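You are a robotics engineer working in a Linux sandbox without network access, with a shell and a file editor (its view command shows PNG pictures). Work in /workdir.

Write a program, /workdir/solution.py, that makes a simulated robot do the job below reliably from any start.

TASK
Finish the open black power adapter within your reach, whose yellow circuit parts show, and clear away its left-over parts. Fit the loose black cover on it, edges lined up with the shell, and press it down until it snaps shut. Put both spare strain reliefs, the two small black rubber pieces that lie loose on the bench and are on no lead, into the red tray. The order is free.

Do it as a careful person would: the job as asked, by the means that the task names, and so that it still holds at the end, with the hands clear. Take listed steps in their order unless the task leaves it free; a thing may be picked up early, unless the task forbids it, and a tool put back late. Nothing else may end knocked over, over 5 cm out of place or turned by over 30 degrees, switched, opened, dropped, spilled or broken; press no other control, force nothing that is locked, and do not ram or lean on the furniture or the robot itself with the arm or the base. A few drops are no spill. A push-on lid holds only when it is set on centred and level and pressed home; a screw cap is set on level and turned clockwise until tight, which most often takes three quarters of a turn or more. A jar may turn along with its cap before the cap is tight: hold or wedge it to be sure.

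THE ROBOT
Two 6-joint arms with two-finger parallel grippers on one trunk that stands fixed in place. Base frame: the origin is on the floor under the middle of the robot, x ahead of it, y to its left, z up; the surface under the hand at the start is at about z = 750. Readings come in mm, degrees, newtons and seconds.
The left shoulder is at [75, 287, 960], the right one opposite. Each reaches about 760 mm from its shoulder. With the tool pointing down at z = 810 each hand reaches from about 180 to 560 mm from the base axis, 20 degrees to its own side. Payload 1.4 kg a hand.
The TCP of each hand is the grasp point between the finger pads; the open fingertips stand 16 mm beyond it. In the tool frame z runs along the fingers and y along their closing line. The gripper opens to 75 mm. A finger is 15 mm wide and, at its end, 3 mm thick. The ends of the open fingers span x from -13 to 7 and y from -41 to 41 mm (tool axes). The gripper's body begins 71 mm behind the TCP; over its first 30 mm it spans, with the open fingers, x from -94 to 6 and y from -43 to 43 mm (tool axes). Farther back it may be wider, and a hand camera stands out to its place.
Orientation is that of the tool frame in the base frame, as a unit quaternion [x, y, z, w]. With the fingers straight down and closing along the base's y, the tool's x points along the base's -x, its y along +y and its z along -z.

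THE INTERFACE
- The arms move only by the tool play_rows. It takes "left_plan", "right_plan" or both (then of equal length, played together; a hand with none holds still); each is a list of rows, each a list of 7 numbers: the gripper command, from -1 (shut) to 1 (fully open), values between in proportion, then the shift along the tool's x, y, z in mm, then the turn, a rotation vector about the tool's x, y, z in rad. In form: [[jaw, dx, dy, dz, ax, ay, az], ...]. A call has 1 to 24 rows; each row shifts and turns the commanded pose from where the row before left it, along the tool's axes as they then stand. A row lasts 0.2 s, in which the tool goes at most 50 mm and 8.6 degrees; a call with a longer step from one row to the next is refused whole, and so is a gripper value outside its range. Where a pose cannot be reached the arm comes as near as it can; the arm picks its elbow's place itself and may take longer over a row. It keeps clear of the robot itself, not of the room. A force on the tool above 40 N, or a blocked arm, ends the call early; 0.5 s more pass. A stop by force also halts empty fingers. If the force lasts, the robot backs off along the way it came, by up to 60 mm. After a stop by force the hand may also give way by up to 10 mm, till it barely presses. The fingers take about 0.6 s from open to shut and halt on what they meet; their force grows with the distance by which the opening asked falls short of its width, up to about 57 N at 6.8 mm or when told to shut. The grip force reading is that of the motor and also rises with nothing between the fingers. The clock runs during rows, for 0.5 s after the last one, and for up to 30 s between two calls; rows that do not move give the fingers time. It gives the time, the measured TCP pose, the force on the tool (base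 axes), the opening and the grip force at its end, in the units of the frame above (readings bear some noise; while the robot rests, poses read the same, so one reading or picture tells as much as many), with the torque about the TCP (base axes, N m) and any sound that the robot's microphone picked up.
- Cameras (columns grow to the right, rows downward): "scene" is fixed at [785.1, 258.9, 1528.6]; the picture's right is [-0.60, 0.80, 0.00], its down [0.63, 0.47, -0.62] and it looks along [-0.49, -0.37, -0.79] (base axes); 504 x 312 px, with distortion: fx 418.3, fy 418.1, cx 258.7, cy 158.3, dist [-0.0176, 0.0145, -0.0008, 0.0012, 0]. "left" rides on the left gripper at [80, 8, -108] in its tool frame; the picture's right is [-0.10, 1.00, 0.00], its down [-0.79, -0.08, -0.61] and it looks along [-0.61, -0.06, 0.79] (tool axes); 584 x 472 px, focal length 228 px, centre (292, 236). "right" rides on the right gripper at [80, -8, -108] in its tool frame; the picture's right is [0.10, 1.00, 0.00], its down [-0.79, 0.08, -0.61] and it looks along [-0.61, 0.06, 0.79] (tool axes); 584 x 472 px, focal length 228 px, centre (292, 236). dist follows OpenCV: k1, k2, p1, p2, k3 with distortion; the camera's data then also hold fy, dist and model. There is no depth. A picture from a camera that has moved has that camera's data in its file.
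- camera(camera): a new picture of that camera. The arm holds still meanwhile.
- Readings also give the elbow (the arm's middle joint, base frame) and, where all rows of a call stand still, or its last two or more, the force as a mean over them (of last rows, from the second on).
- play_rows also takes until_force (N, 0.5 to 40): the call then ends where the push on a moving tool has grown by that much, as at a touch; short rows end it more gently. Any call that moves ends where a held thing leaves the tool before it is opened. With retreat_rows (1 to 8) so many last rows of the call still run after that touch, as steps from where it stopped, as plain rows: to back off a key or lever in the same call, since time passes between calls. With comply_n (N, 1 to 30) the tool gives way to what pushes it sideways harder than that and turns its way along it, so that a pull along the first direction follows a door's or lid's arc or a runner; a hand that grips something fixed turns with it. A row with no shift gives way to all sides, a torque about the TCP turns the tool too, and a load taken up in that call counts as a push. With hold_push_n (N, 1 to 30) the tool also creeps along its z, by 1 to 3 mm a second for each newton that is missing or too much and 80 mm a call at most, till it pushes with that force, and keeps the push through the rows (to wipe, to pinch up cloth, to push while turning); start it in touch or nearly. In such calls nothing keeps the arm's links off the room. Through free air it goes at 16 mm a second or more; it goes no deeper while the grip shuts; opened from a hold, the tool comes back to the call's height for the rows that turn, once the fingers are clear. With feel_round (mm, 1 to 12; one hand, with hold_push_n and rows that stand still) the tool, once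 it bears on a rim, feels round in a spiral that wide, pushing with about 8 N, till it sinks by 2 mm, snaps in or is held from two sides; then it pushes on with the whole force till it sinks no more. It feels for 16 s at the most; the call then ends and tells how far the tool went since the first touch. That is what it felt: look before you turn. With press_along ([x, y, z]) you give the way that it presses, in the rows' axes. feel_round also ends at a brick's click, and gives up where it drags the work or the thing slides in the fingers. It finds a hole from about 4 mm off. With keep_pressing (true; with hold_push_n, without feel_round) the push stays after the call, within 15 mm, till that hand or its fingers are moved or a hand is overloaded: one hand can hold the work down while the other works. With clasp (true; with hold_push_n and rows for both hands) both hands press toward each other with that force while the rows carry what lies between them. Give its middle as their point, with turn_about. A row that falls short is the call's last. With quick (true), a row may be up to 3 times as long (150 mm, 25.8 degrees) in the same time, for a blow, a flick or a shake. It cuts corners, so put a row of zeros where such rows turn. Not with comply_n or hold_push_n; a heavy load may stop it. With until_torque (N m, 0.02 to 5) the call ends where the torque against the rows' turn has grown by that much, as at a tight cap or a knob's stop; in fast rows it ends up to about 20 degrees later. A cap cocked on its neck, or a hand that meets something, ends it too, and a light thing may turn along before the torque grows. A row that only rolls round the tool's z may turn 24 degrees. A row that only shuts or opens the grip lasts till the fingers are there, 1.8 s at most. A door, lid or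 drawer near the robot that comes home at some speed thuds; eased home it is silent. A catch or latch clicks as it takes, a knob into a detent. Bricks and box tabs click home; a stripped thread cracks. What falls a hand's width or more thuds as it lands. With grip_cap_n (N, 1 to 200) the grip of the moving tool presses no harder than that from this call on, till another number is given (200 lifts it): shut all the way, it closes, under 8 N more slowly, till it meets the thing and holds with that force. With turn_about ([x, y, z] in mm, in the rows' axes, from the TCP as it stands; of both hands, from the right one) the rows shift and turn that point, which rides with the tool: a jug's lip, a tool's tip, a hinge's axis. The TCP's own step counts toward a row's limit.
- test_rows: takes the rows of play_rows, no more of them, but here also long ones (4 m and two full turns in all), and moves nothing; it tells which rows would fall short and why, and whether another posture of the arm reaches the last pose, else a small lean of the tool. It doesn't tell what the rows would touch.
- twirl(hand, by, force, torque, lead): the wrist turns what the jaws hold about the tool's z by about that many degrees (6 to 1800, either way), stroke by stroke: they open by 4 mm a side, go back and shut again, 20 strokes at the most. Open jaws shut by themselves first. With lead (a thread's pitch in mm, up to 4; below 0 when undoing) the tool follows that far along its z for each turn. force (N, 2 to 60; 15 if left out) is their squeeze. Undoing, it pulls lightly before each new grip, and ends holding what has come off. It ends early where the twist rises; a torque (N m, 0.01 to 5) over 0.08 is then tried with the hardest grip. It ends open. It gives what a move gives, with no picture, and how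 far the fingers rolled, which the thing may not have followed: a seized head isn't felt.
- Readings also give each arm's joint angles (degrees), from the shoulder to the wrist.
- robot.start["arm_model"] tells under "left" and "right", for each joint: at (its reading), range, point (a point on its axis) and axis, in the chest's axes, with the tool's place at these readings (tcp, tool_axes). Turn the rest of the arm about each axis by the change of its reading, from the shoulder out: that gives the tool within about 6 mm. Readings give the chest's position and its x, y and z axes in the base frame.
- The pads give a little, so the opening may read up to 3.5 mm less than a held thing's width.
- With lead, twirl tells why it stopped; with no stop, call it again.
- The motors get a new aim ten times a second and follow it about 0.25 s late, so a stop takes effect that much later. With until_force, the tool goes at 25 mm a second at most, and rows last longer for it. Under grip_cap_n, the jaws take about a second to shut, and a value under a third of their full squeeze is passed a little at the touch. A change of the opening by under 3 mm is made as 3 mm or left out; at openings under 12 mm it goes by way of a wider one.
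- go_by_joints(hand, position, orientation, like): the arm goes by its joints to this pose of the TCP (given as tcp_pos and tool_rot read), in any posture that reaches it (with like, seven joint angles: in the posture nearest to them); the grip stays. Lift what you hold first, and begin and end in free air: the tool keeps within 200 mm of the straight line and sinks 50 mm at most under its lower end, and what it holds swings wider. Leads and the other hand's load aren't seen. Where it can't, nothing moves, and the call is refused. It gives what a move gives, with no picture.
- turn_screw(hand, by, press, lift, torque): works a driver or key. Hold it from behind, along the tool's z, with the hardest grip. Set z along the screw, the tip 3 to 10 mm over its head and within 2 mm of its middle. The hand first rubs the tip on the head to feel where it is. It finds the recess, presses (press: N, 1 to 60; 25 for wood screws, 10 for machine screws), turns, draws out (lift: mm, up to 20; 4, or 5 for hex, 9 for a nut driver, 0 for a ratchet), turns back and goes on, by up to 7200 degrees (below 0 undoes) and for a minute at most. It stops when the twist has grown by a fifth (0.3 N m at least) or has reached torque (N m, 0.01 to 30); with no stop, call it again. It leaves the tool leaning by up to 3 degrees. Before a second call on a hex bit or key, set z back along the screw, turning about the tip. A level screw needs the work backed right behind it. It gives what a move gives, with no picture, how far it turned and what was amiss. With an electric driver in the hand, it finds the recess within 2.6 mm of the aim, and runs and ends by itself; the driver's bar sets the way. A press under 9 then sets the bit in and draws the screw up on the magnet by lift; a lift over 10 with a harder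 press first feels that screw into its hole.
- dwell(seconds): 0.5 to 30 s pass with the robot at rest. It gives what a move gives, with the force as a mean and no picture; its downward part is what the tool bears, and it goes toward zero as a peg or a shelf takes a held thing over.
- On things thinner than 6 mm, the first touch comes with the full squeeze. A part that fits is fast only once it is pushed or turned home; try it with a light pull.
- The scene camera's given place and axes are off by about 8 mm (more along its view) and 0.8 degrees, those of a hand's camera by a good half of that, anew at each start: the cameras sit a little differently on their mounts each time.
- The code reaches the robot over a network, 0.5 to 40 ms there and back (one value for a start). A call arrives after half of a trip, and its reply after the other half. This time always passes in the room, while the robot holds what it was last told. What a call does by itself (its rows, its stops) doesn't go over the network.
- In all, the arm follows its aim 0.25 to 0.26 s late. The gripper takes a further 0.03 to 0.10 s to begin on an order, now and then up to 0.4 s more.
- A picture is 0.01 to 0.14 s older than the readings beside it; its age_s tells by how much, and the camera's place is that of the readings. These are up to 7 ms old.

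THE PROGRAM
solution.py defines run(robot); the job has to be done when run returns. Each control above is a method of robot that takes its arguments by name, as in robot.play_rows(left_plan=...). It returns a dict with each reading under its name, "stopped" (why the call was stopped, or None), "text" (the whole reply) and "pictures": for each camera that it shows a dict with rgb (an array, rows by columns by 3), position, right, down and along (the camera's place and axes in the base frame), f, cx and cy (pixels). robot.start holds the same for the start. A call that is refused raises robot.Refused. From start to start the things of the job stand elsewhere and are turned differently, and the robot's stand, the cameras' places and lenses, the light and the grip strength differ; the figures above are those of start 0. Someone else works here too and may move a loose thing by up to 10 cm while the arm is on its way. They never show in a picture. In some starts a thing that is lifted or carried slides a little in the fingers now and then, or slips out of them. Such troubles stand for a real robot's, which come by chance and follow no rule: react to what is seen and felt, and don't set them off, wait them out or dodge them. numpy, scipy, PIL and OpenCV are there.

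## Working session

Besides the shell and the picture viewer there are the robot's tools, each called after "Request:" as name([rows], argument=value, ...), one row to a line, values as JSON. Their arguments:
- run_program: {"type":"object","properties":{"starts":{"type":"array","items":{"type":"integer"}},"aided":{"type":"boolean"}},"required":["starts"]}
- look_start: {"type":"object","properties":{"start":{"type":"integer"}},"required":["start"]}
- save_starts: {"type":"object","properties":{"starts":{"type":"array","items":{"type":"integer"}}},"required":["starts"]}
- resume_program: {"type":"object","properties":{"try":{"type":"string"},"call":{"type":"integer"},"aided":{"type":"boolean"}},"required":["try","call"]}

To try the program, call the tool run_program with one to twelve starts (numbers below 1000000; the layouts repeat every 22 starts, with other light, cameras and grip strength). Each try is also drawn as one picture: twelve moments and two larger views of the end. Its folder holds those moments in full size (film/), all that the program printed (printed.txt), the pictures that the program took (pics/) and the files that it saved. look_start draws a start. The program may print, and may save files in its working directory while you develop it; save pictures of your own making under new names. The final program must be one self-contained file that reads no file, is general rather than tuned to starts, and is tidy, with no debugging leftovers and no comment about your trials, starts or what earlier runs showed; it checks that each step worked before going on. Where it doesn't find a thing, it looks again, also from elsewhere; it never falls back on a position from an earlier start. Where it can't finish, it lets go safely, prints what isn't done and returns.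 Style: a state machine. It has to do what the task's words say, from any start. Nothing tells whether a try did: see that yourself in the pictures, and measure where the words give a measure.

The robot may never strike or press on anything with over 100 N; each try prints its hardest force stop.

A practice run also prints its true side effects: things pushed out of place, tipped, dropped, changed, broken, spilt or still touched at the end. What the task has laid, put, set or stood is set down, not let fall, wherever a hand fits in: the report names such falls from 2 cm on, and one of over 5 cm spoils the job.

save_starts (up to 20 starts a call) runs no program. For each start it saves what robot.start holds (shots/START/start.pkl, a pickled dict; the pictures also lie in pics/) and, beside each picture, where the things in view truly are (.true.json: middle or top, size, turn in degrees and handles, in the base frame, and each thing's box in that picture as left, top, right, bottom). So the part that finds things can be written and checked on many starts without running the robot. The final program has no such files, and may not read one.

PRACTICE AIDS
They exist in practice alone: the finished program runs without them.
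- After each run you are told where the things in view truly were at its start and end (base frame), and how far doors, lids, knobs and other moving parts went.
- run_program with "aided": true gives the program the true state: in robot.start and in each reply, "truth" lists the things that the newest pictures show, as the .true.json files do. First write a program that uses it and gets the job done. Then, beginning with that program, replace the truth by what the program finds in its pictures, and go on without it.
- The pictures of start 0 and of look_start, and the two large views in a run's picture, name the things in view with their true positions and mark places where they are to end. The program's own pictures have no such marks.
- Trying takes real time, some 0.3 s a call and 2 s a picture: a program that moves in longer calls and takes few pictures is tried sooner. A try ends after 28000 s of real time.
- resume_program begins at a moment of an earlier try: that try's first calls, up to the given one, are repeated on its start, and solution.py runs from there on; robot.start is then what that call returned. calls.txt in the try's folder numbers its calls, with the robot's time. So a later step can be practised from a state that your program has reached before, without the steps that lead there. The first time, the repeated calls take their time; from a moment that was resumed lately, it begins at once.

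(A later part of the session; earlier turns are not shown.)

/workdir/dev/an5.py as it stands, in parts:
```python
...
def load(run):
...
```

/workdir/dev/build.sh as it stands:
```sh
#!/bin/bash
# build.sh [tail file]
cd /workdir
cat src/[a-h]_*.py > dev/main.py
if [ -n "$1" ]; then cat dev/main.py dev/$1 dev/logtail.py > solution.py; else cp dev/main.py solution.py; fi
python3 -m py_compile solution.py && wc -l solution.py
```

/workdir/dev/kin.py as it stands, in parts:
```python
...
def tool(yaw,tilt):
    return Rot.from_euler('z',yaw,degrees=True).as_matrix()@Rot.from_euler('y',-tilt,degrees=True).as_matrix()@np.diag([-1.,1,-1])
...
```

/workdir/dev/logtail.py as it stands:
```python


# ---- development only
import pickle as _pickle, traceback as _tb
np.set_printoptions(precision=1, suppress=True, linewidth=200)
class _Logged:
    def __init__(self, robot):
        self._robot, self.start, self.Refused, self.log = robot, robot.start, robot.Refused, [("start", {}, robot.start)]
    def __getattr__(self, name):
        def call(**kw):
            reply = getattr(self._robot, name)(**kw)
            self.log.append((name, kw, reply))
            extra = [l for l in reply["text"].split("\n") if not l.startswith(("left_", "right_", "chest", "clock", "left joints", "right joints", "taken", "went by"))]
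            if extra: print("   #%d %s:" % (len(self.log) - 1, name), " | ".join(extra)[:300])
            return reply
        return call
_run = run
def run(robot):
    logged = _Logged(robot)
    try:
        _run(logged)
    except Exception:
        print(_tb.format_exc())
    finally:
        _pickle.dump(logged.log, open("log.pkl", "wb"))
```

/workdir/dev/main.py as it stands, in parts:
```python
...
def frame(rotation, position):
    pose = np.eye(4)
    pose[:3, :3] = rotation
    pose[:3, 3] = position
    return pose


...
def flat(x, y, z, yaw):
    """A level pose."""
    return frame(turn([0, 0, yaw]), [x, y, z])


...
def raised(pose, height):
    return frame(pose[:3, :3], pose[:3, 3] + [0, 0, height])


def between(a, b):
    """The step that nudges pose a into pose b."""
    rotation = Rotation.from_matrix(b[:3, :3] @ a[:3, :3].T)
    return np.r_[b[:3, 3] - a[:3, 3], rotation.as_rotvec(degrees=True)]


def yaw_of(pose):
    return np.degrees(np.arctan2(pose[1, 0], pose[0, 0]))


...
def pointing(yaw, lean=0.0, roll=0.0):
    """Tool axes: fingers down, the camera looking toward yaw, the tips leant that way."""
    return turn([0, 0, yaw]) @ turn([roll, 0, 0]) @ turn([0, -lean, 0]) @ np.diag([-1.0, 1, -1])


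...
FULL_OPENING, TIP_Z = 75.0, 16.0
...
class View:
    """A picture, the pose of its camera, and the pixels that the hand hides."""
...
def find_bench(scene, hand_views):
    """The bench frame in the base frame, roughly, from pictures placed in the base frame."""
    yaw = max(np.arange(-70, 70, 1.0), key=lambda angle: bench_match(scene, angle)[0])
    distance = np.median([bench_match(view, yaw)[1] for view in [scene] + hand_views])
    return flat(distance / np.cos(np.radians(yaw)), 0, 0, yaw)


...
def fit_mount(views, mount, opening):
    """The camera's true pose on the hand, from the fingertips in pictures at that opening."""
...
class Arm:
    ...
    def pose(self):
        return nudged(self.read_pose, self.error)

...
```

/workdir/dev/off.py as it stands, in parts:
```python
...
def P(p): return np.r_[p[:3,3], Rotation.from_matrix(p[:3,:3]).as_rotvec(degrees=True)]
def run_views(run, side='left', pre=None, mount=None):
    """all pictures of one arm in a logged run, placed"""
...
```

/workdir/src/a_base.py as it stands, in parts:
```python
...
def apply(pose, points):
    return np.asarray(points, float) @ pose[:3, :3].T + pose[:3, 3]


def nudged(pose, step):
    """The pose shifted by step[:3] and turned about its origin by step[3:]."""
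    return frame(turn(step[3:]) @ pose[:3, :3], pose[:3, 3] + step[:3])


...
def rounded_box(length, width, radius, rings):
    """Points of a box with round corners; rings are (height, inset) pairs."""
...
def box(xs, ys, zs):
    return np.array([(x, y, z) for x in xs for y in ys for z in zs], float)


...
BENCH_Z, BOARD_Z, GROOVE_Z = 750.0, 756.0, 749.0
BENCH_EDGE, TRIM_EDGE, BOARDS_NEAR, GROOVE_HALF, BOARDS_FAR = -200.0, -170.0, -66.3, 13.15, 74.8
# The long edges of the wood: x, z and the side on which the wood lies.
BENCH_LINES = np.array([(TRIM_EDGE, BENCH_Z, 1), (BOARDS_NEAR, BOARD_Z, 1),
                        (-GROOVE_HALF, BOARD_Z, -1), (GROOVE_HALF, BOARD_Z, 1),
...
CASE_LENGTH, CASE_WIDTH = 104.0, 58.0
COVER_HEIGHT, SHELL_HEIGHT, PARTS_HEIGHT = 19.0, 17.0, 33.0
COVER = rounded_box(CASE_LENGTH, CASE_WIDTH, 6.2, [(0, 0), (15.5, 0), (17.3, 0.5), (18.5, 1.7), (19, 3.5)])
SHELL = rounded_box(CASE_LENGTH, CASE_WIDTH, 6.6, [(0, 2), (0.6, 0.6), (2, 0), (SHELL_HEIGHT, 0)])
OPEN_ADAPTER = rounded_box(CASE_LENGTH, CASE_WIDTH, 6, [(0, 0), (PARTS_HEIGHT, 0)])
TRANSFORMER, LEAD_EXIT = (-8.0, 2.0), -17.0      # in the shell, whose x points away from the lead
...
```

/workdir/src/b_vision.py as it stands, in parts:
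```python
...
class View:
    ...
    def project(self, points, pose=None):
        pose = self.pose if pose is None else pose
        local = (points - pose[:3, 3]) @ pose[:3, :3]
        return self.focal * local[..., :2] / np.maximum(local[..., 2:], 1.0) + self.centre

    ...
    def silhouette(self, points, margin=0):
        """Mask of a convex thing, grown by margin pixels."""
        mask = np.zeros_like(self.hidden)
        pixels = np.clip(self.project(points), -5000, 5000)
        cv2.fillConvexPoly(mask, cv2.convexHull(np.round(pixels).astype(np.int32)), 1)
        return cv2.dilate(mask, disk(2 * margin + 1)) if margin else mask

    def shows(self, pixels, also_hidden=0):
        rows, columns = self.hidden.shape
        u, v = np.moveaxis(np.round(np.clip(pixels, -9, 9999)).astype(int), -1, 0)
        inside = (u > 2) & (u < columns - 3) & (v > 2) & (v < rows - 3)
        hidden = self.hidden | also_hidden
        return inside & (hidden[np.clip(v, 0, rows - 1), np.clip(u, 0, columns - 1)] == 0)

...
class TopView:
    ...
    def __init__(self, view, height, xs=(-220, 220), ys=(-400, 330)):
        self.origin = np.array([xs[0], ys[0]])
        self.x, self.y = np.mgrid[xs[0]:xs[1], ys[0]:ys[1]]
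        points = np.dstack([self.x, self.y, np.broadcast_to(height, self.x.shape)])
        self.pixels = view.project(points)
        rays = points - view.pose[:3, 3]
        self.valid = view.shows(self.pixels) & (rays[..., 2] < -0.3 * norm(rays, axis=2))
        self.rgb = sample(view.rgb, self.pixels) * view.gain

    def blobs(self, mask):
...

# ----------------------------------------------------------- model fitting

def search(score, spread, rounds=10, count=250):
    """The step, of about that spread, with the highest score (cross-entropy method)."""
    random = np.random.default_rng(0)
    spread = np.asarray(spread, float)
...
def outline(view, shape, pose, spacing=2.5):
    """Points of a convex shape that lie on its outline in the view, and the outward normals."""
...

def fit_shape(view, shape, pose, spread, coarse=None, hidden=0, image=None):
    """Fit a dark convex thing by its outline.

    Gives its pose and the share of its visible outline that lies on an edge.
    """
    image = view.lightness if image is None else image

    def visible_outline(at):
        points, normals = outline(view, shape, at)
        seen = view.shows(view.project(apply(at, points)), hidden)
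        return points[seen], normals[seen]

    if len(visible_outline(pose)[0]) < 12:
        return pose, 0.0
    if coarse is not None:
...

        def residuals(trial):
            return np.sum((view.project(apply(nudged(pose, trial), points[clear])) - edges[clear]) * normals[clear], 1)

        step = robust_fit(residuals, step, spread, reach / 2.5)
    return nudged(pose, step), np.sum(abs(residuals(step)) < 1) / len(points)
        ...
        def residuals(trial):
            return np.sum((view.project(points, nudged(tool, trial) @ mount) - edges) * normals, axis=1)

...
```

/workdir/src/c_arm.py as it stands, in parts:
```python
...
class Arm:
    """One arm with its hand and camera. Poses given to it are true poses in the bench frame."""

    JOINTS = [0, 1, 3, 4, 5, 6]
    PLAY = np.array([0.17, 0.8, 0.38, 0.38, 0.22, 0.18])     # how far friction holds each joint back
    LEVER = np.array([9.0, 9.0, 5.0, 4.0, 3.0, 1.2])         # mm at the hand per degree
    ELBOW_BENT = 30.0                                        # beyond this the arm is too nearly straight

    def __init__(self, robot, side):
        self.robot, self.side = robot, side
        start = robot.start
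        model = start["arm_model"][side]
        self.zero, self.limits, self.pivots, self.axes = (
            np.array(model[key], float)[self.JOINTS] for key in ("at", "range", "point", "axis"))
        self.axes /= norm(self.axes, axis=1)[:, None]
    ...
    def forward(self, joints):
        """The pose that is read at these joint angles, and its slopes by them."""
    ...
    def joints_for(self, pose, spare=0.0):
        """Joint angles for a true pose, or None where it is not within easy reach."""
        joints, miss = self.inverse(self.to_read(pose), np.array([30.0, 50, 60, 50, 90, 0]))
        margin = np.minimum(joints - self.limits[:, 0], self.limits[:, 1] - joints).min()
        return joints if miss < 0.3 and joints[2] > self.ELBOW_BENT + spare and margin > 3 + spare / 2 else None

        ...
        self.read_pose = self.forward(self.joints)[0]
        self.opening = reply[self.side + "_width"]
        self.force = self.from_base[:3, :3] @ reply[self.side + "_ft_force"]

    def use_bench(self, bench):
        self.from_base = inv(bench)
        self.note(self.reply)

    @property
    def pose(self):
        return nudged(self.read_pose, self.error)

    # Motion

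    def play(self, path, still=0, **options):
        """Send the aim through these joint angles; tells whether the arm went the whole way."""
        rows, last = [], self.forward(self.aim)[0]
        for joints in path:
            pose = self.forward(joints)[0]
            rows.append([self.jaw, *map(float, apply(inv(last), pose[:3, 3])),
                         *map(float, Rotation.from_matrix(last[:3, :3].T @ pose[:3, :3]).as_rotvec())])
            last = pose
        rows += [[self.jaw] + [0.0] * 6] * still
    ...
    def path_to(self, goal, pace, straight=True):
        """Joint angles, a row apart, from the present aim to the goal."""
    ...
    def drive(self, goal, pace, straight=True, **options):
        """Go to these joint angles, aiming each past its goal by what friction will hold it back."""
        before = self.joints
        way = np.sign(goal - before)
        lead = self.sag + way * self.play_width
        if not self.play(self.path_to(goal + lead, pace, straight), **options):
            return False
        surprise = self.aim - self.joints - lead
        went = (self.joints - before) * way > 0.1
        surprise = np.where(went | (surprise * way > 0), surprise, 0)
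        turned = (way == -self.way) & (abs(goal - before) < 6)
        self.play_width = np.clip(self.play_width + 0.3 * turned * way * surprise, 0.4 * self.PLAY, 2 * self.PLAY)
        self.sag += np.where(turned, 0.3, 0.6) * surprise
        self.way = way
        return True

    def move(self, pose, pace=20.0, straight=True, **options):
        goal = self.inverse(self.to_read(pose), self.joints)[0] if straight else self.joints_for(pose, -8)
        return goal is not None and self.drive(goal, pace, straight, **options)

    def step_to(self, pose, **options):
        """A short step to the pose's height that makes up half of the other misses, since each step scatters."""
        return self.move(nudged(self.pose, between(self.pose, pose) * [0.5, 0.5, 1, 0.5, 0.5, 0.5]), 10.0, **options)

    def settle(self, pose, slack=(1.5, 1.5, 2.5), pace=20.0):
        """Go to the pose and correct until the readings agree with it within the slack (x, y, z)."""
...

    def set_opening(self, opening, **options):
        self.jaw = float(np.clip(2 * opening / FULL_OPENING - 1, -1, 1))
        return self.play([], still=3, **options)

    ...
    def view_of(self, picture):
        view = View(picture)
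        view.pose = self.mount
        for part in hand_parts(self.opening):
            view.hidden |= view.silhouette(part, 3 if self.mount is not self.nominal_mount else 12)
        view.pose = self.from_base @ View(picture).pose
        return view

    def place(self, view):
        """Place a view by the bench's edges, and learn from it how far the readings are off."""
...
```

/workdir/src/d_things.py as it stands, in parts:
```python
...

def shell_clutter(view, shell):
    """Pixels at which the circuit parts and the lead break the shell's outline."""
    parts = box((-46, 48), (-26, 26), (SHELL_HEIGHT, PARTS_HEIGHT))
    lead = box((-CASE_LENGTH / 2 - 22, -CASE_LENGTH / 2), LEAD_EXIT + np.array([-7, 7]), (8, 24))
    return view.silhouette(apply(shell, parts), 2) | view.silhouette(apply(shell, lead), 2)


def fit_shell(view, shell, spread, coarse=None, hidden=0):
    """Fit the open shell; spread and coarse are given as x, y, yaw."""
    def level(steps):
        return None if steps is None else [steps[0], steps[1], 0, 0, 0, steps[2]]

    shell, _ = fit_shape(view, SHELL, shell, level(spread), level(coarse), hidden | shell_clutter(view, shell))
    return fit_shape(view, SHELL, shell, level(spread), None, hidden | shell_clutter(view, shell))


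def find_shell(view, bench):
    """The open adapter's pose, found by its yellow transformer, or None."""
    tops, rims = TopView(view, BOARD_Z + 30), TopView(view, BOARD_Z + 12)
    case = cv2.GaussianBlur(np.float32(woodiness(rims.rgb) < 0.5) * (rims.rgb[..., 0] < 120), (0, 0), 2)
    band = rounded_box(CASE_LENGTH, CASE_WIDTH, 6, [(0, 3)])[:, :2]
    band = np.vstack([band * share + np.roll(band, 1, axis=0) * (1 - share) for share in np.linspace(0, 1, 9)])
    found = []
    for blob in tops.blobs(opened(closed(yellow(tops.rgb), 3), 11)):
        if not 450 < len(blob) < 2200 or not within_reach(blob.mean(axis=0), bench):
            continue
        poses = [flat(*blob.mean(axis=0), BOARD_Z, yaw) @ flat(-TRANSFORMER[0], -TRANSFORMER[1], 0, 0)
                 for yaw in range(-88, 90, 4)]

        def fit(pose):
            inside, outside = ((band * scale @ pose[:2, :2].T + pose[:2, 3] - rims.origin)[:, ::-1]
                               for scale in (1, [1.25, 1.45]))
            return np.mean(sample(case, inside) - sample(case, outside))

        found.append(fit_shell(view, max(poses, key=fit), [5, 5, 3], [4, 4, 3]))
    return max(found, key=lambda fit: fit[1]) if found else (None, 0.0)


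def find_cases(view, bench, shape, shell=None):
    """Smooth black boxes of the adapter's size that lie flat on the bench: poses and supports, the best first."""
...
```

View /workdir/view/m.png

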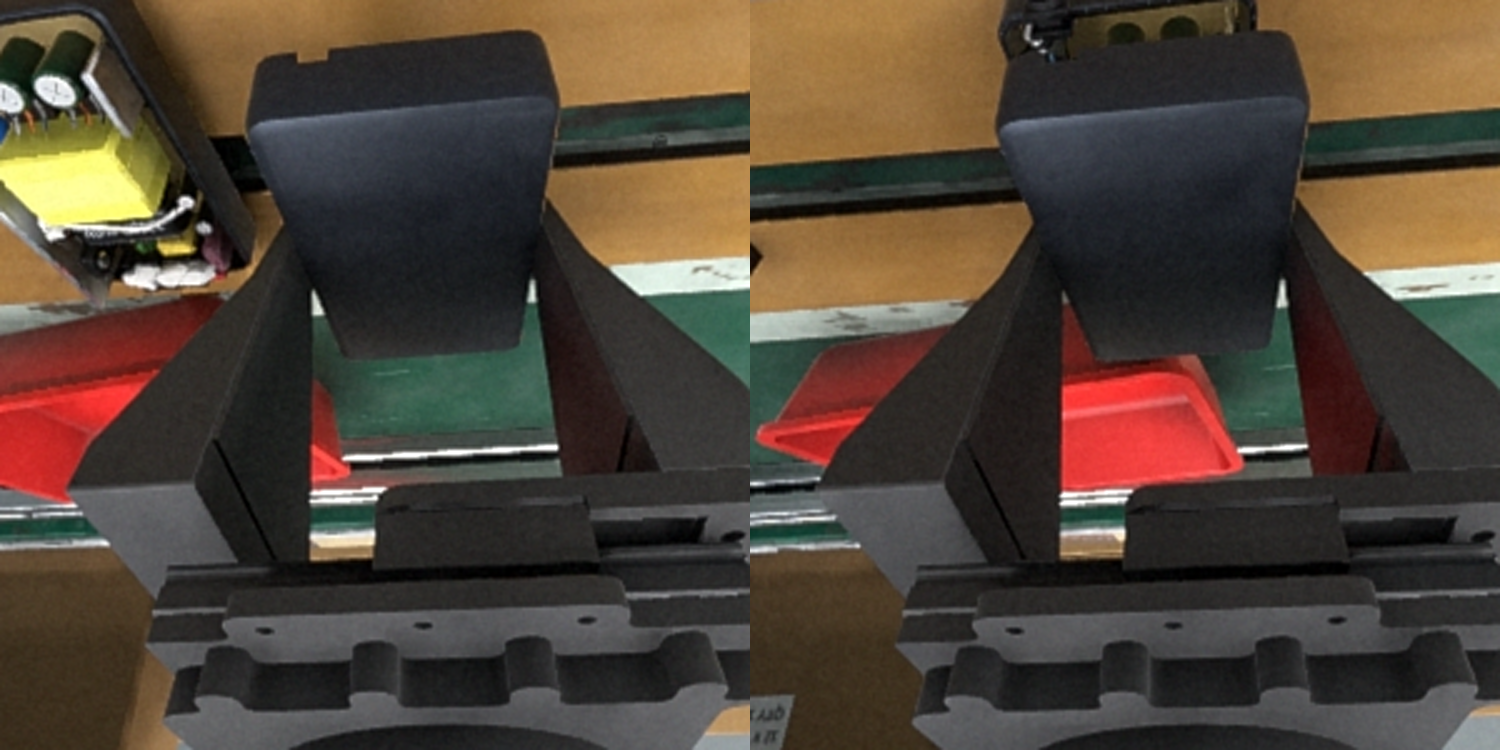

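```bash
cd /workdir; python3 - <<'E'
import re
p='src/a_base.py'; s=open(p).read()
s=s.replace("-200.0, -170.0, -66.3, 13.15, 74.8","-200.0, -170.5, -66.0, 13.2, 74.2")
s=s.replace("[(TRIM_EDGE, BENCH_Z, 1), (BOARDS_NEAR, BOARD_Z, 1),","[(TRIM_EDGE, BENCH_Z - 0.6, 1), (BOARDS_NEAR, BOARD_Z - 0.6, 1),")
s=s.replace("COVER = rounded_box(CASE_LENGTH, CASE_WIDTH, 6.2, [(0, 0), (15.5, 0), (17.3, 0.5), (18.5, 1.7), (19, 3.5)])","COVER = rounded_box(CASE_LENGTH, CASE_WIDTH, 6.0, [(0, 0), (15.3, 0), (17.2, 0.5), (18.6, 1.9), (19.1, 3.8)])")
s=s.replace("SHELL = rounded_box(CASE_LENGTH, CASE_WIDTH, 6.6, [(0, 2), (0.6, 0.6), (2, 0), (SHELL_HEIGHT, 0)])","SHELL = rounded_box(CASE_LENGTH, CASE_WIDTH, 6.2, [(0, 2.4), (0.3, 1.2), (1.2, 0.3), (2.4, 0), (SHELL_HEIGHT, 0)])\nLIP = box([1.9 - CASE_LENGTH / 2], range(-9, 20), [18.3])      # the inner edge of the shell's lip, at the lead's end")
open(p,'w').write(s)
p='src/b_vision.py'; s=open(p).read()
s=s.replace('''def fit_shape(view, shape, pose, spread, coarse=None, hidden=0, image=None):
    """Fit a dark convex thing by its outline.
''','''def line_normals(view, points, along, toward):
    """The pixels of points on lines that run along one direction, and their normals toward another."""
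    pixels = view.project(points)
    normals = (view.project(points + along) - pixels)[:, ::-1] * [-1, 1]
    normals /= norm(normals, axis=1)[:, None] + 1e-9
    return pixels, normals * np.sign(np.sum(normals * (view.project(points + toward) - pixels), axis=1))[:, None]


def fit_shape(view, shape, pose, spread, coarse=None, hidden=0, image=None, inner=None):
    """Fit a dark convex thing by its outline, and by inner edges (points and normals) if there are any.
''')
s=s.replace('''        seen = view.shows(view.project(apply(at, points)), hidden)
        return points[seen], normals[seen]
''','''        seen = view.shows(view.project(apply(at, points)), hidden)
        if inner is None:
            return points[seen], normals[seen]
        return np.vstack([points[seen], inner[0]]), np.vstack([normals[seen], inner[1]])
''')
s=s.replace('''        def residuals(trial):
            return np.sum((view.project(apply(nudged(pose, trial), points[clear])) - edges[clear]) * normals[clear], 1)
''','''        def residuals(trial):
            pixels = view.project(apply(nudged(pose, trial), points[clear]))
            return np.sum((pixels - edges[clear]) * normals[clear], axis=1) - GLOW
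''')
s=s.replace('''    pixels = view.project(points)
    normals = (view.project(points + [0, 1, 0]) - pixels)[:, ::-1] * [-1, 1]
    normals /= norm(normals, axis=1)[:, None] + 1e-9
    normals *= np.sign(np.sum(normals * (view.project(points + [1, 0, 0]) - pixels), axis=1) * side)[:, None]
''','''    pixels, normals = line_normals(view, points, [0, 1, 0], side[:, None] * [1, 0, 0])
''')
s=s.replace('''# ----------------------------------------------------------- model fitting
''','''# ----------------------------------------------------------- model fitting

GLOW = 0.2      # pixels by which a bright ground eats into a dark thing

''')
open(p,'w').write(s)
p='src/d_things.py'; s=open(p).read()
a=s.index('def shell_clutter'); b=s.index('def find_shell')
s=s[:a]+'''def shell_clutter(view, shell):
    """Pixels at which the circuit parts, the lead and the boards' white face break the shell's outline."""
    parts = box((-46, 48), (-25, 25), (SHELL_HEIGHT, PARTS_HEIGHT))
    lead = box((-74, -48), LEAD_EXIT + np.array([-6.5, 4.5]), (12, 22))
    face = box([BOARDS_NEAR], shell[1, 3] + np.array([-80, 80]), (BENCH_Z, BOARD_Z))
    return view.silhouette(apply(shell, parts), 1) | view.silhouette(apply(shell, lead), 1) | view.silhouette(face, 3)


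def fit_shell(view, shell, spread, coarse=None, hidden=0):
    """Fit the open shell; spread and coarse are given as x, y, yaw."""
    def level(steps):
        return None if steps is None else [steps[0], steps[1], 0, 0, 0, steps[2]]

    if coarse is not None:
        shell, _ = fit_shape(view, SHELL, shell, level(spread), level(coarse), hidden | shell_clutter(view, shell))
    pixels, normals = line_normals(view, apply(shell, LIP), shell[:3, 1], shell[:3, 0])
    seen = view.shows(pixels, hidden) & (apply(inv(shell), view.pose[:3, 3])[0] < -68)
    return fit_shape(view, SHELL, shell, level(spread), None, hidden | shell_clutter(view, shell),
                     inner=(LIP[seen], normals[seen]))


'''+s[b:]
open(p,'w').write(s)
E
dev/build.sh x1.py; cd dev; cat > t6.py <<'E'
from off import *
np.set_printoptions(precision=2,suppress=True,linewidth=200)
for run,pre in (('013_start3',None),('014_start3',('013_start3',26))):
    B,W=run_views(run,pre=pre)
    sh,s=find_shell(W[4],B); c,s2=find_cases(W[4],B,COVER,sh)[0]; print(P(sh),s,P(c),s2)
    held=None
    for v in W[5:]:
        if v.opening<70:
            if held is None: c,s2=fit_shape(v,COVER,c,[5,5,1,.5,.5,3],[3,5,0,0,0,2])
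            else: c,s2=fit_shape(v,COVER,v.tool@held,[4,2,3,1,4,1])
            held=inv(v.tool)@c
        else: c,s2=fit_shape(v,COVER,c,[5,5,1,.5,.5,3],[3,5,0,0,0,2])
        sh,s=fit_shell(v,sh,[2,4,1],[2,4,1],hidden=v.silhouette(apply(c,COVER),3))
        print(v.call,P(sh)[[0,1,5]],round(s,2),'rel',P(inv(sh)@c),round(s2,2))
E
python3 t6.py
```

```text
854 solution.py
[-15.99   3.02 756.     0.     0.     1.96] 0.9117647058823529 [-11.8   99.52 755.91   0.04  -0.19   0.03] 0.864406779661017
11 [-20.03   8.1    4.05] 0.21 rel [14.78 94.01  0.14  0.03 -0.1  -4.06] 0.86
15 [-15.95   6.68   1.38] 0.72 rel [ 6.24 95.74  0.16  0.01  0.04 -1.45] 0.9
21 [-43.22   5.34   2.03] 0.26 rel [34.14 94.92  0.7  -0.01  0.33 -1.87] 0.99
23 [-42.64  10.57   3.97] 0.0 rel [33.14 87.29 39.51 -0.52  1.42 -3.86] 0.87
26 [-41.36  14.22   4.3 ] 0.0 rel [21.69 -8.65 36.01  0.53  0.3  -2.86] 0.6
31 [-43.11  12.88   2.23] 0.0 rel [ 26.6  -10.17  32.61   0.39  -0.2   -1.3 ] 0.6
37 [-44.74  12.41   1.56] 0.08 rel [38.87 -9.78 20.87  0.23  0.7  -0.39] 0.28
39 [-44.81  10.9   -0.47] 0.08 rel [39.08 -7.04 20.37  0.24  2.07  1.41] 0.31
41 [-44.81  10.9   -0.47] 0.0 rel [55.76 -6.24 19.14  1.   -1.84  1.77] 0.19
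43 [-44.81  10.9   -0.47] 0.0 rel [60.46 -5.74 19.56  0.88 -3.31  2.49] 0.16
45 [-44.4   11.73  -0.63] 0.73 rel [57.32 -5.99 19.94  0.79 -3.37  1.41] 0.15
47 [-45.77  10.37  -2.85] 0.08 rel [56.71 -1.13 20.35  0.88 -3.46  6.65] 0.14
[-15.99   3.02 756.     0.     0.     1.96] 0.9117647058823529 [-11.8   99.52 755.91   0.04  -0.19   0.03] 0.864406779661017
11 [-20.03   8.1    4.05] 0.21 rel [14.78 94.01  0.14  0.03 -0.1  -4.06] 0.86
15 [-15.95   6.68   1.38] 0.72 rel [ 6.24 95.74  0.16  0.01  0.04 -1.45] 0.9
21 [-43.22   5.34   2.03] 0.26 rel [34.14 94.92  0.7  -0.01  0.33 -1.87] 0.99
23 [-42.64  10.57   3.97] 0.0 rel [33.14 87.29 39.51 -0.52  1.42 -3.86] 0.87
26 [-41.36  14.22   4.3 ] 0.0 rel [21.69 -8.65 36.01  0.53  0.3  -2.86] 0.6
31 [-49.79  15.28   3.84] 0.08 rel [ 31.68 -15.18  37.15  -0.12  -0.29  -2.79] 0.63
42 [-50.14  12.02   0.22] 0.07 rel [ 36.63 -11.04  21.67   0.05   0.1   -0.17] 0.62
47 [-51.19   9.46  -3.53] 0.12 rel [33.3  -7.73 35.94 -0.25  0.56  3.05] 0.64
54 [-52.52   9.3   -4.98] 0.18 rel [37.97 -4.8  29.55 -0.   -0.21  5.83] 0.67
59 [-58.45   9.69  -5.6 ] 0.19 rel [39.06 -4.74 36.26 -0.32  0.62  7.91] 0.6
66 [-57.22   9.72  -5.48] 0.2 rel [39.75 -4.09 28.98  0.05  0.26  7.48] 0.69
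71 [-60.75   9.89  -5.92] 0.3 rel [43.18 -3.77 37.2  -0.42 -0.07  7.99] 0.55
80 [-59.26   9.86  -5.62] 0.2 rel [41.85 -4.15 28.8  -0.27  0.47  7.55] 0.68
85 [-59.5   11.45  -5.03] 0.22 rel [37.95 -3.18 36.08 -0.37  0.93  6.83] 0.68
91 [-60.04  11.02  -6.32] 0.25 rel [43.69  0.9  32.45  0.22 -0.27  7.93] 0.6
96 [-59.71  11.03  -5.67] 0.18 rel [39.33 -0.2  37.22 -0.04  0.64  6.63] 0.55
102 [-60.98  10.29  -6.64] 0.24 rel [43.57  1.54 32.38 -0.03 -0.24  7.56] 0.59
107 [-59.41   8.45  -5.74] 0.19 rel [40.47  0.16 38.33 -0.12  0.39  6.7 ] 0.6
118 [-61.86   8.34  -7.44] 0.2 rel [46.3  -0.38 21.66  0.12  0.07  8.2 ] 0.67
123 [-62.34  10.65  -5.95] 0.19 rel [40.3  -3.85 35.65 -0.06  0.48  6.23] 0.7
134 [-65.05   9.64  -9.48] 0.14 rel [42.61  2.17 21.56 -0.16 -0.79 10.6 ] 0.66
139 [-66.9    9.02  -5.68] 0.29 rel [42.67 -0.86 37.99 -0.37  1.21  6.86] 0.63
148 [-72.65   9.8   -7.92] 0.18 rel [44.97  0.12 25.5  -0.02  0.53  9.31] 0.64
153 [-75.91  11.45  -6.1 ] 0.5 rel [49.77 -2.17 37.76 -0.04  0.57  6.57] 0.62
164 [-73.05  10.22  -8.14] 0.22 rel [47.68  1.09 22.3  -0.09 -0.38  8.73] 0.67
```

```bash
cd /workdir; python3 - <<'E'
p='src/c_arm.py'; s=open(p).read()
s=s.replace('''    ELBOW_BENT =''','''    STIFFNESS = np.radians([80.0, 80, 80, 10, 10, 10])       # N m per degree
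    ELBOW_BENT =''')
s=s.replace('''        surprise = self.aim - self.joints - lead
''','''        if self.touching:
            return True
        surprise = self.aim - self.joints - lead
''')
s=s.replace('''    # Motion
''','''    @property
    def touching(self):
        """Whether the hand bears on something below it."""
        return self.force[2] > 3.0

    # Motion
''')
s=s.replace('''    def set_opening(''','''    def push(self, force, joints, **options):
        """From these joint angles, aim each joint as far ahead as it takes to push with that force."""
        slopes = self.forward(joints)[1][:3] / np.radians(1) / 1000
        lead = slopes.T @ force / self.STIFFNESS
        return self.play(self.path_to(joints + self.sag + lead, 8.0, straight=False), still=2, **options)

    def set_opening(''')
open(p,'w').write(s)
E
cat > dev/x5.py <<'E'
def P(p): return np.r_[p[:3,3], Rotation.from_matrix(p[:3,:3]).as_rotvec(degrees=True)]
PAD = np.array([-3.0, 0, 10])
def cover_hold(lean, forward=0.0):
    axes = pointing(0, lean)
    low = (axes @ [6, 0, TIP_Z])[2]
    return frame(axes, [forward - (axes @ PAD)[0], 0, 3.5 - low])
def save(robot, name, arm, *rest):
    print('CALL', name, len(robot.log) - 1)
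    _pickle.dump(({k: v for k, v in vars(arm).items() if k != 'robot'}, *rest), open(name + '.pkl', 'wb'))
def run(robot):
    left, right = Arm(robot, "left"), Arm(robot, "right")
    pics = robot.start["pictures"]
    bench = find_bench(View(pics["scene"]), [a.view_of(pics[a.side]) for a in (left, right)])
    for a in (left, right): a.use_bench(bench)
    arm = left
    views = [arm.place(arm.view_of(pics["left"]))]
    for x, y, z, lean in ((-190, 0, 930, 0), (-130, 60, 930, 10), (-60, 50, 900, 20)):
        arm.move(frame(pointing(0, lean), [x, y, z]), 40, straight=False)
        views.append(arm.look())
    arm.mount, sup = fit_mount(views, arm.nominal_mount, arm.opening)
    v = arm.look()
    shell, s1 = find_shell(v, bench); cover, s2 = find_cases(v, bench, COVER, shell)[0]
    print('shell', P(shell), s1, 'cover', P(cover), s2)
    for lean in range(10, 50, 3):
        hold = cover_hold(lean)
        if all(arm.joints_for(p @ hold, 15) is not None for p in (cover, raised(shell, 17), raised(shell, 60))): break
    print('lean', lean)
    for h in (50, 25):
        arm.settle(raised(cover @ hold, h))
        v = arm.look()
        c, s2 = fit_shape(v, COVER, cover, [5, 5, 1, .5, .5, 3], [3, 5, 0, 0, 0, 2])
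        arm.error[1] -= c[1, 3] - cover[1, 3]
        cover = flat(c[0, 3], cover[1, 3], BOARD_Z, yaw_of(c))
    arm.move(raised(cover @ hold, 10), 8)
    for h in (6, 3, 0): arm.step_to(raised(cover @ hold, h))
    arm.set_opening(0, grip_cap_n=40)
    v = arm.look(); c, s2 = fit_shape(v, COVER, cover, [5, 5, 1, .5, .5, 3]); print('grip', arm.opening, between(c @ hold, arm.pose))
    held = inv(arm.pose) @ c
    arm.move(raised(arm.pose, 45), 10)
    def look(spread, coarse=None):
        nonlocal held, shell
        v = arm.look(); c, s2 = fit_shape(v, COVER, arm.pose @ held, [2, 1, 2, .5, 3, .5]); slip = P(inv(arm.pose @ held) @ c); held = inv(arm.pose) @ c
        sh, s1 = fit_shell(v, shell, spread, coarse, hidden=v.silhouette(apply(c, COVER), 3))
        print('  look slip', slip[[0, 2, 4]], '%.2f' % s2, 'shell', between(shell, sh)[[0, 1, 5]], '%.2f' % s1, 'rel', P(inv(sh) @ c))
        if s1 > 0.4: shell = sh
    look([.5, 4, .3], [0, 5, 0])
    arm.move(raised(shell, 52) @ inv(held), 15)
    arm.move(raised(shell, 40) @ inv(held), 10)
    look([.5, 4, .3], [0, 4, 0])
    arm.step_to(raised(shell, 37) @ inv(held))
    save(robot, 'above', arm, held, shell)
    for h in (35, 33, 31, 29, 27, 25, 24, 23, 22, 21, 20, 19, 18, 17, 16, 15):
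        arm.step_to(raised(shell, h) @ inv(held)); print(h, P(inv(shell) @ arm.pose @ held), arm.force)
        if h in (29, 24): look([.5, 2, .3])
        if arm.force[2] > 3.5: break
    look([.5, 2, .3])
    save(robot, 'touch', arm, held, shell)
    q = arm.joints.copy()
    for n in (5, 10, 15, 20, 25, 30):
        arm.push([0, 0, -n], q); print(n, P(inv(shell) @ arm.pose @ held), arm.force, arm.reply['left_wrist_torque']); look([.5, 2, .3])
    arm.push([0, 0, -2], arm.joints.copy()); arm.set_opening(75); arm.aim = arm.joints.copy(); arm.move(raised(arm.pose, 50)); arm.look()
E
dev/build.sh x5.py
```

```text
865 solution.py
```

Request:
run_program(starts=[3], aided=true)

```text
start 3: the program ran to its end; ended at 46 s after 52 calls; force stops 0; side effects: none; picture: runs/016_start3/film.png
truly, at the start (base frame, mm): closed power adapter middle [489.0, 14.0, 772.0], turned -133.0 degrees; spare strain relief middle [322.0, -55.0, 754.0], turned -36.0 degrees; red reject tray middle [559.0, -168.0, 775.0], turned -123.0 degrees; spare strain relief middle [404.0, -131.0, 760.0], turned -50.0 degrees; white rag middle [220.0, -131.0, 762.0], its own corners [[306.0, -111.0, 760.0], [252.0, -137.0, 753.0], [191.0, -226.0, 758.0], [138.0, -41.0, 742.0]], 49% lying open; output lead middle [420.0, 99.0, 756.0]; strain relief middle [435.0, 41.0, 773.0], turned -133.0 degrees; white rag middle [366.0, -364.0, 764.0], its own corners [[446.0, -328.0, 755.0], [387.0, -353.0, 751.0], [265.0, -423.0, 753.0], [365.0, -242.0, 751.0]], 40% lying open; coiled lead middle [471.0, 180.0, 755.0], turned 47.0 degrees; plug lead middle [496.0, 226.0, 752.0]; adapter cover middle [559.0, 78.0, 765.0], turned -135.0 degrees; barrel plug middle [547.0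, 260.0, 755.0], turned -135.0 degrees
truly, at the end (base frame, mm): closed power adapter middle [490.0, 13.0, 772.0], turned -132.0 degrees; spare strain relief middle [322.0, -55.0, 754.0], turned -36.0 degrees; red reject tray middle [559.0, -168.0, 775.0], turned -123.0 degrees; spare strain relief middle [404.0, -131.0, 760.0], turned -50.0 degrees; adapter cover middle [489.0, 12.0, 785.0], turned -132.0 degrees; strain relief middle [436.0, 40.0, 773.0], turned -133.0 degrees; output lead middle [421.0, 98.0, 756.0]; coiled lead middle [471.0, 180.0, 755.0], turned 47.0 degrees; plug lead middle [496.0, 226.0, 752.0]; white rag middle [220.0, -131.0, 762.0], its own corners [[306.0, -111.0, 760.0], [252.0, -137.0, 753.0], [191.0, -226.0, 758.0], [138.0, -41.0, 742.0]], 49% lying open; barrel plug middle [547.0, 260.0, 755.0], turned -135.0 degrees; white rag middle [366.0, -364.0, 764.0], its own corners [[446.0, -328.0, 755.0], [387.0, -353.0, 751.0], [265.0, -423.0, 753.0], [365.0, -242.0, 751.0]], 40% lying open; aluminium profile middle [707.0, -240.0, 770.0], turned -133.0 degrees
shell [-16.1   3.2 756.    0.    0.    1.9] 0.8823529411764706 cover [-11.7  99.7 755.7   0.1  -0.3   0. ] 0.8717948717948718
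lean 16
grip 57.5 [-0.4  0.1  0.7  0.1 -0.   0. ]
  look slip [-0.  0. -0.] 0.85 shell [0.2 0.4 0.1] 0.59 rel [ 9.  96.3 46.6  0.1 -0.3 -2. ]
  look slip [-0.1  0.  -0.1] 0.68 shell [-0.1 -3.5 -0. ] 1.00 rel [ 0.2  4.4 41.6  0.3 -0.6  0.4]
CALL above 23
35 [-0.8  0.7 33.6  0.2  0.   0.2] [-7.1 -0.2  0.6]
33 [-0.3  0.7 33.6  0.2 -0.1  0.2] [0.  0.  1.4]
31 [-2.4 -0.1 28.3 -0.   0.6  0. ] [-8.1 -1.1  0.3]
29 [-0.1  0.2 30.2  0.1 -0.1  0.1] [12.4  4.  -2.3]
  look slip [-0.1 -0.1  0.1] 0.69 shell [-0.  -0.3  0. ] 1.00 rel [-0.8  0.7 28.5  0.2  0.3  0.3]
27 [-1.1  0.9 25.2  0.2  0.2  0.1] [-4.   0.1  0.6]
25 [-1.1  0.7 24.7  0.2  0.3  0.1] [-6.3 -1.1  0.4]
24 [-1.1  0.5 24.7  0.2  0.3  0.1] [-4.9 -0.8  0.4]
  look slip [0. 0. 0.] 0.66 shell [0.  0.1 0. ] 0.94 rel [-0.8  0.4 26.2  0.2  0.2  0.1]
23 [ 0.7  1.  26.   0.  -0.2  0. ] [-3.5 -0.9  0.9]
22 [ 1.4  0.4 23.6  0.1 -0.3  0. ] [-0.2  0.1  2.1]
21 [ 1.8  0.  23.2  0.1 -0.5 -0. ] [4.6 1.6 4.2]
  look slip [-0.  -0.  -0.1] 0.71 shell [ 0.  -0.2 -0. ] 0.98 rel [ 1.9  0.2 23.3  0.2 -0.6 -0. ]
CALL touch 36
5 [ 1.3  0.3 22.3  0.2 -0.7 -0. ] [-1.6 -0.3  4.4] [-0.22, -0.18, 0.04]
  look slip [-0.   0.1 -0. ] 0.66 shell [ 0.   0.1 -0. ] 0.98 rel [ 1.9  0.2 23.2  0.2 -0.8 -0. ]
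10 [ 1.5 -0.1 22.   0.2 -0.6 -0. ] [-3.6 -0.6  7.8] [-0.26, -0.19, 0.02]
  look slip [ 0.  -0.  -0.1] 0.73 shell [ 0.  -0.3  0. ] 1.00 rel [ 1.9  0.2 23.1  0.2 -0.9  0. ]
15 [ 0.9 -0.2 21.4  0.2 -0.7 -0. ] [-2.1  0.6 12.6] [-0.14, 0.02, -0.02]
  look slip [ 0.1  0.  -0.2] 0.71 shell [-0.  -0.3  0. ] 0.93 rel [ 1.9  0.2 23.   0.3 -1.1  0. ]
20 [ 0.5 -0.2 21.8  0.1 -0.6  0. ] [-2.7  0.3 18.1] [-0.32, -0.15, -0.03]
  look slip [-0.   0.  -0.1] 0.69 shell [ 0.  -0.4 -0. ] 0.93 rel [ 1.8  0.1 22.9  0.2 -1.1  0.1]
25 [-0.7 -0.4 19.6 -0.3 -0.6  0.3] [ 0.8  1.1 21.9] [-0.29, -0.04, -0.01]
  look slip [-0.   0.  -0.1] 0.64 shell [-0.  -0.4 -0. ] 0.91 rel [ 1.8 -0.  22.7 -0.2 -1.2  0.3]
   #47 play_rows: heard: snap
30 [-0.5 -0.1 16.6 -0.3 -0.8  0.1] [ 0.9  0.5 24.5] [-0.12, -0.06, 0.05]
  look slip [-0.3  1.2  1.5] 0.53 shell [0. 0. 0.] 0.00 rel [-0.3 -0.1 18.6 -0.2  0.5  0.5]
   #50 play_rows: heard: pop
```

```bash
cd /workdir/dev; python3 - <<'E'
import pickle,cv2,numpy as np,glob
L=pickle.load(open('../runs/016_start3/log.pkl','rb'))
for i in range(44,len(L)):
    n,k,r=L[i]
    if n=='camera': print(i,[(t['name'][:9],t['centre'],t['yaw'],t['tilt'],t['foot_top_z']) for t in r['truth'] if t['name'] in('adapter cover','closed power adapter')])
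    else: print(i,r['left_tcp_pos'],r['left_ft_force'],r['left_width'],r['text'].split('\n')[-1][:80], len(k['left_plan']))
print(L[47][2]['text']); print(L[47][2].keys())
fs=sorted(glob.glob('../runs/016_start3/pics/*left.png'))[-3:]
ims=[cv2.resize(cv2.imread(f)[110:360,170:400],None,fx=2.5,fy=2.5,interpolation=cv2.INTER_CUBIC) for f in fs]
cv2.imwrite('../view/m.png',np.clip(255*(np.hstack(ims)/255*1.3)**.75,0,255).astype(np.uint8))
E
```

```text
44 [('closed po', [489.0, 13.0, 772.0], -133.0, 0, [756.0, 789.0]), ('adapter c', [490.0, 12.0, 788.0], -133.0, 1, [778.0, 799.0])]
45 [479.0, 12.0, 794.2] [1.4, 0.2, 21.9] 57.5 chest axes: [[1.0, 0.0, 0.0003], [0.0, 1.0, 0.0], [-0.0003, 0.0, 1.0]] 5
46 [('closed po', [489.0, 13.0, 772.0], -133.0, 0, [756.0, 788.0]), ('adapter c', [490.0, 12.0, 788.0], -133.0, 1, [777.0, 799.0])]
47 [477.4, 13.4, 788.1] [1.0, -0.3, 24.5] 57.5 heard: snap 5
48 [('closed po', [489.0, 13.0, 772.0], -133.0, 0, [756.0, 788.0]), ('adapter c', [489.0, 13.0, 784.0], -132.0, 1, [774.0, 794.0])]
49 [482.6, 11.2, 795.5] [-3.7, 2.9, 2.7] 57.5 chest axes: [[1.0, 0.0, 0.0001], [0.0, 1.0, 0.0], [-0.0001, 0.0, 1.0]] 18
50 [484.7, 10.1, 799.6] [1.1, -1.3, 1.7] 75.1 heard: pop 3
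51 [474.0, 16.5, 828.9] [-6.4, 4.1, -2.2] 75.1 chest axes: [[1.0, 0.0, 0.0], [0.0, 1.0, 0.0], [0.0, 0.0, 1.0]] 3
52 [('closed po', [490.0, 13.0, 772.0], -132.0, 0, [756.0, 788.0]), ('adapter c', [489.0, 12.0, 785.0], -132.0, 1, [775.0, 796.0])]
clock: 38.7
left_tcp_pos: [477.4, 13.4, 788.1]
left_tool_rot: [0.359, 0.921, -0.063, 0.135]
left_ft_force: [1.0, -0.3, 24.5]
left_mean force: [1.27, -0.55, 25.35]
left_wrist_torque: [-0.12, -0.06, 0.05]
left_width: 57.5
left_gripper_force: 32.4
left_joint angles: [34.0, 55.8, 0.0, 65.8, 41.5, 86.3, -8.1]
left_elbow: [258.0, 166.9, 1107.9]
right_tcp_pos: [302.9, -137.9, 991.5]
right_tool_rot: [-0.001, 1.0, 0.004, 0.0]
right_ft_force: [-0.3, -0.2, 0.0]
right_mean force: [0.15, -0.15, -0.07]
right_wrist_torque: [0.02, 0.02, -0.01]
right_width: 75.1
right_gripper_force: 0.1
right_joint angles: [29.2, 12.4, 0.0, 88.2, 79.2, 89.6, 29.2]
right_elbow: [127.2, -263.1, 1218.0]
left joints allow a turn about the tool's z of: [110.0, -130.0]
chest position: [-0.4, -0.0, 960.0]
chest axes: [[1.0, 0.0, 0.0004], [0.0, 1.0, 0.0], [-0.0004, 0.0, 1.0]]
heard: snap
dict_keys(['stopped', 'text', 'clock', 'left_tcp_pos', 'left_tool_rot', 'left_ft_force', 'left_mean force', 'left_wrist_torque', 'left_width', 'left_gripper_force', 'left_joint angles', 'left_elbow', 'right_tcp_pos', 'right_tool_rot', 'right_ft_force', 'right_mean force', 'right_wrist_torque', 'right_width', 'right_gripper_force', 'right_joint angles', 'right_elbow', "left joints allow a turn about the tool's z of", 'chest position', 'chest axes', 'heard', 'truth', 'pictures'])
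```

View /workdir/view/m.png

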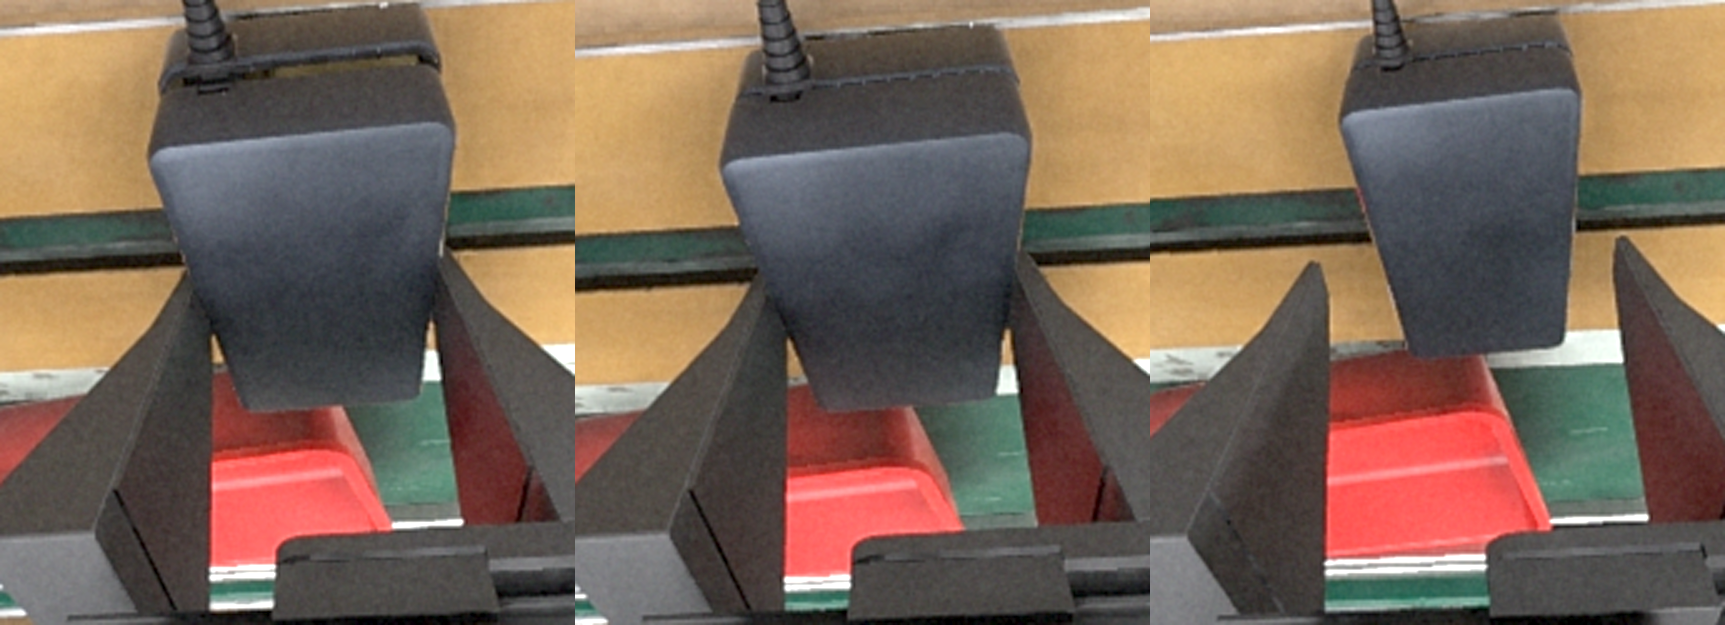

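```bash
cd /workdir/dev; cat > cmd.py <<'E'
from main import *
import pickle,sys
np.set_printoptions(precision=1,suppress=True,linewidth=200)
L=pickle.load(open(f'../runs/{sys.argv[1]}/log.pkl','rb')); s=L[0][2]
def pose(r): return frame(Rotation.from_quat(r['left_tool_rot']).as_matrix(),r['left_tcp_pos'])
c=pose(s)
for i,(n,k,r) in enumerate(L[1:],1):
    if n=='camera': continue
    for row in k['left_plan']: c=c@frame(Rotation.from_rotvec(row[4:]).as_matrix(),row[1:4])
    if i>=int(sys.argv[2]): print(i,'cmd-read',between(pose(r),c),'read',r['left_tcp_pos'],'F',r['left_ft_force'],r['left_joint angles'],r.get('heard'))
E
mv cmd.py cmdtrack.py; python3 cmdtrack.py 016_start3 22; python3 -c "
import pickle,main
V=pickle.load(open('../runs/016_start3/touch.pkl','rb'))[0]; print(V['sag'],V['play_width'])"
```

```text
23 cmd-read [-3.1  0.2 -6.4  0.5  0.5 -0.2] read [484.7, 12.4, 815.5] F [0.5, 1.5, 1.2] [33.9, 53.9, 0.0, 63.3, 44.5, 87.2, -7.8] None
24 cmd-read [-1.3 -0.1 -3.9  0.4  0.3 -0.2] read [482.4, 11.9, 812.7] F [-5.2, 4.9, 0.6] [34.1, 54.2, 0.0, 63.3, 44.7, 87.2, -7.9] None
25 cmd-read [-2.  -0.2 -5.1  0.5  0.6 -0.3] read [482.7, 11.6, 812.7] F [0.0, 0.0, 1.4] [34.1, 54.2, 0.0, 63.3, 44.6, 87.2, -7.9] None
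26 cmd-read [-1.  -0.7 -4.1  0.2 -0.  -0.1] read [480.9, 12.4, 807.5] F [-6.5, 5.0, 0.3] [34.1, 54.8, 0.0, 63.3, 44.7, 87.0, -8.0] None
27 cmd-read [ 1.3 -2.5  9.4 -0.6 -1.  -0.1] read [482.6, 11.1, 809.3] F [11.6, -6.0, -2.3] [34.1, 54.5, 0.0, 63.5, 44.1, 87.1, -7.9] None
29 cmd-read [-1.3 -0.1 -3.   0.2  0.3 -0.2] read [482.6, 11.5, 806.0] F [-2.7, 2.9, 0.6] [34.0, 54.6, 0.0, 64.0, 43.4, 87.0, -8.1] None
30 cmd-read [-1.6 -1.  -3.4  0.   0.2 -0.3] read [482.4, 11.4, 805.5] F [-5.2, 3.7, 0.4] [34.1, 54.7, 0.0, 64.1, 43.4, 87.0, -8.1] None
31 cmd-read [-1.5 -1.2 -4.5 -0.   0.2 -0.3] read [482.3, 11.2, 805.5] F [-4.0, 2.9, 0.4] [34.1, 54.7, 0.0, 64.0, 43.4, 87.0, -8.1] None
33 cmd-read [-2.2  0.  -7.2  0.3  0.4 -0.2] read [483.7, 10.7, 805.3] F [-3.1, 1.8, 0.9] [34.0, 54.7, 0.0, 64.0, 43.0, 86.7, -8.2] None
34 cmd-read [-2.6  0.6 -7.5  0.5  0.5 -0.1] read [483.8, 9.8, 802.8] F [-0.1, 0.2, 2.1] [34.1, 54.9, 0.0, 64.3, 42.4, 86.8, -8.1] None
35 cmd-read [-3.3  0.5 -9.   0.5  0.8 -0.2] read [483.8, 9.3, 802.4] F [4.4, -2.1, 4.2] [34.1, 54.8, 0.0, 64.6, 42.0, 86.8, -8.1] None
37 cmd-read [-11.9   7.2 -18.    2.2   3.    0. ] read [483.4, 9.8, 801.4] F [-1.3, 0.9, 4.4] [34.1, 54.6, 0.0, 65.1, 41.6, 86.8, -8.1] None
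39 cmd-read [-24.4  16.3 -36.    4.2   5.7   0. ] read [483.0, 9.8, 800.2] F [-3.0, 2.1, 7.8] [34.1, 54.9, 0.0, 64.9, 41.8, 86.8, -8.1] None
41 cmd-read [-37.1  25.6 -52.4   6.3   8.7   0. ] read [482.1, 10.1, 798.6] F [-1.1, 1.9, 12.6] [34.1, 54.9, 0.0, 65.2, 41.6, 86.8, -8.1] None
43 cmd-read [-50.1  34.9 -68.1   8.4  11.3   0. ] read [481.0, 10.7, 797.5] F [-1.7, 2.1, 18.1] [34.1, 55.3, 0.0, 64.9, 42.1, 86.7, -8.1] None
45 cmd-read [-62.7  43.9 -80.4  10.5  13.8  -0.2] read [479.0, 12.0, 794.2] F [1.4, 0.2, 21.9] [34.0, 55.4, 0.0, 65.2, 42.1, 86.4, -7.9] None
47 cmd-read [-76.2  53.1 -88.7  12.4  16.5  -0.2] read [477.4, 13.4, 788.1] F [1.0, -0.3, 24.5] [34.0, 55.8, 0.0, 65.8, 41.5, 86.3, -8.1] snap
49 cmd-read [ -9.9   4.6 -14.    1.6   1.9  -0.2] read [482.6, 11.2, 795.5] F [-3.7, 2.9, 2.7] [33.8, 55.4, 0.0, 65.1, 41.5, 86.3, -8.0] None
50 cmd-read [-12.    5.7 -18.1   1.8   2.4  -0.3] read [484.7, 10.1, 799.6] F [1.1, -1.3, 1.7] [33.8, 55.0, 0.0, 64.9, 41.4, 86.3, -8.0] pop
51 cmd-read [ 1.8 -4.9 11.5 -0.5 -1.3 -0.1] read [474.0, 16.5, 828.9] F [-6.4, 4.1, -2.2] [33.9, 53.6, 0.0, 60.2, 50.9, 86.3, -8.2] None
[ 0.14766264 -0.18369142  0.13668681 -0.14277143  0.03161809  0.03610601] [0.068      0.82287645 0.23553711 0.27020309 0.12504341 0.072     ]
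```

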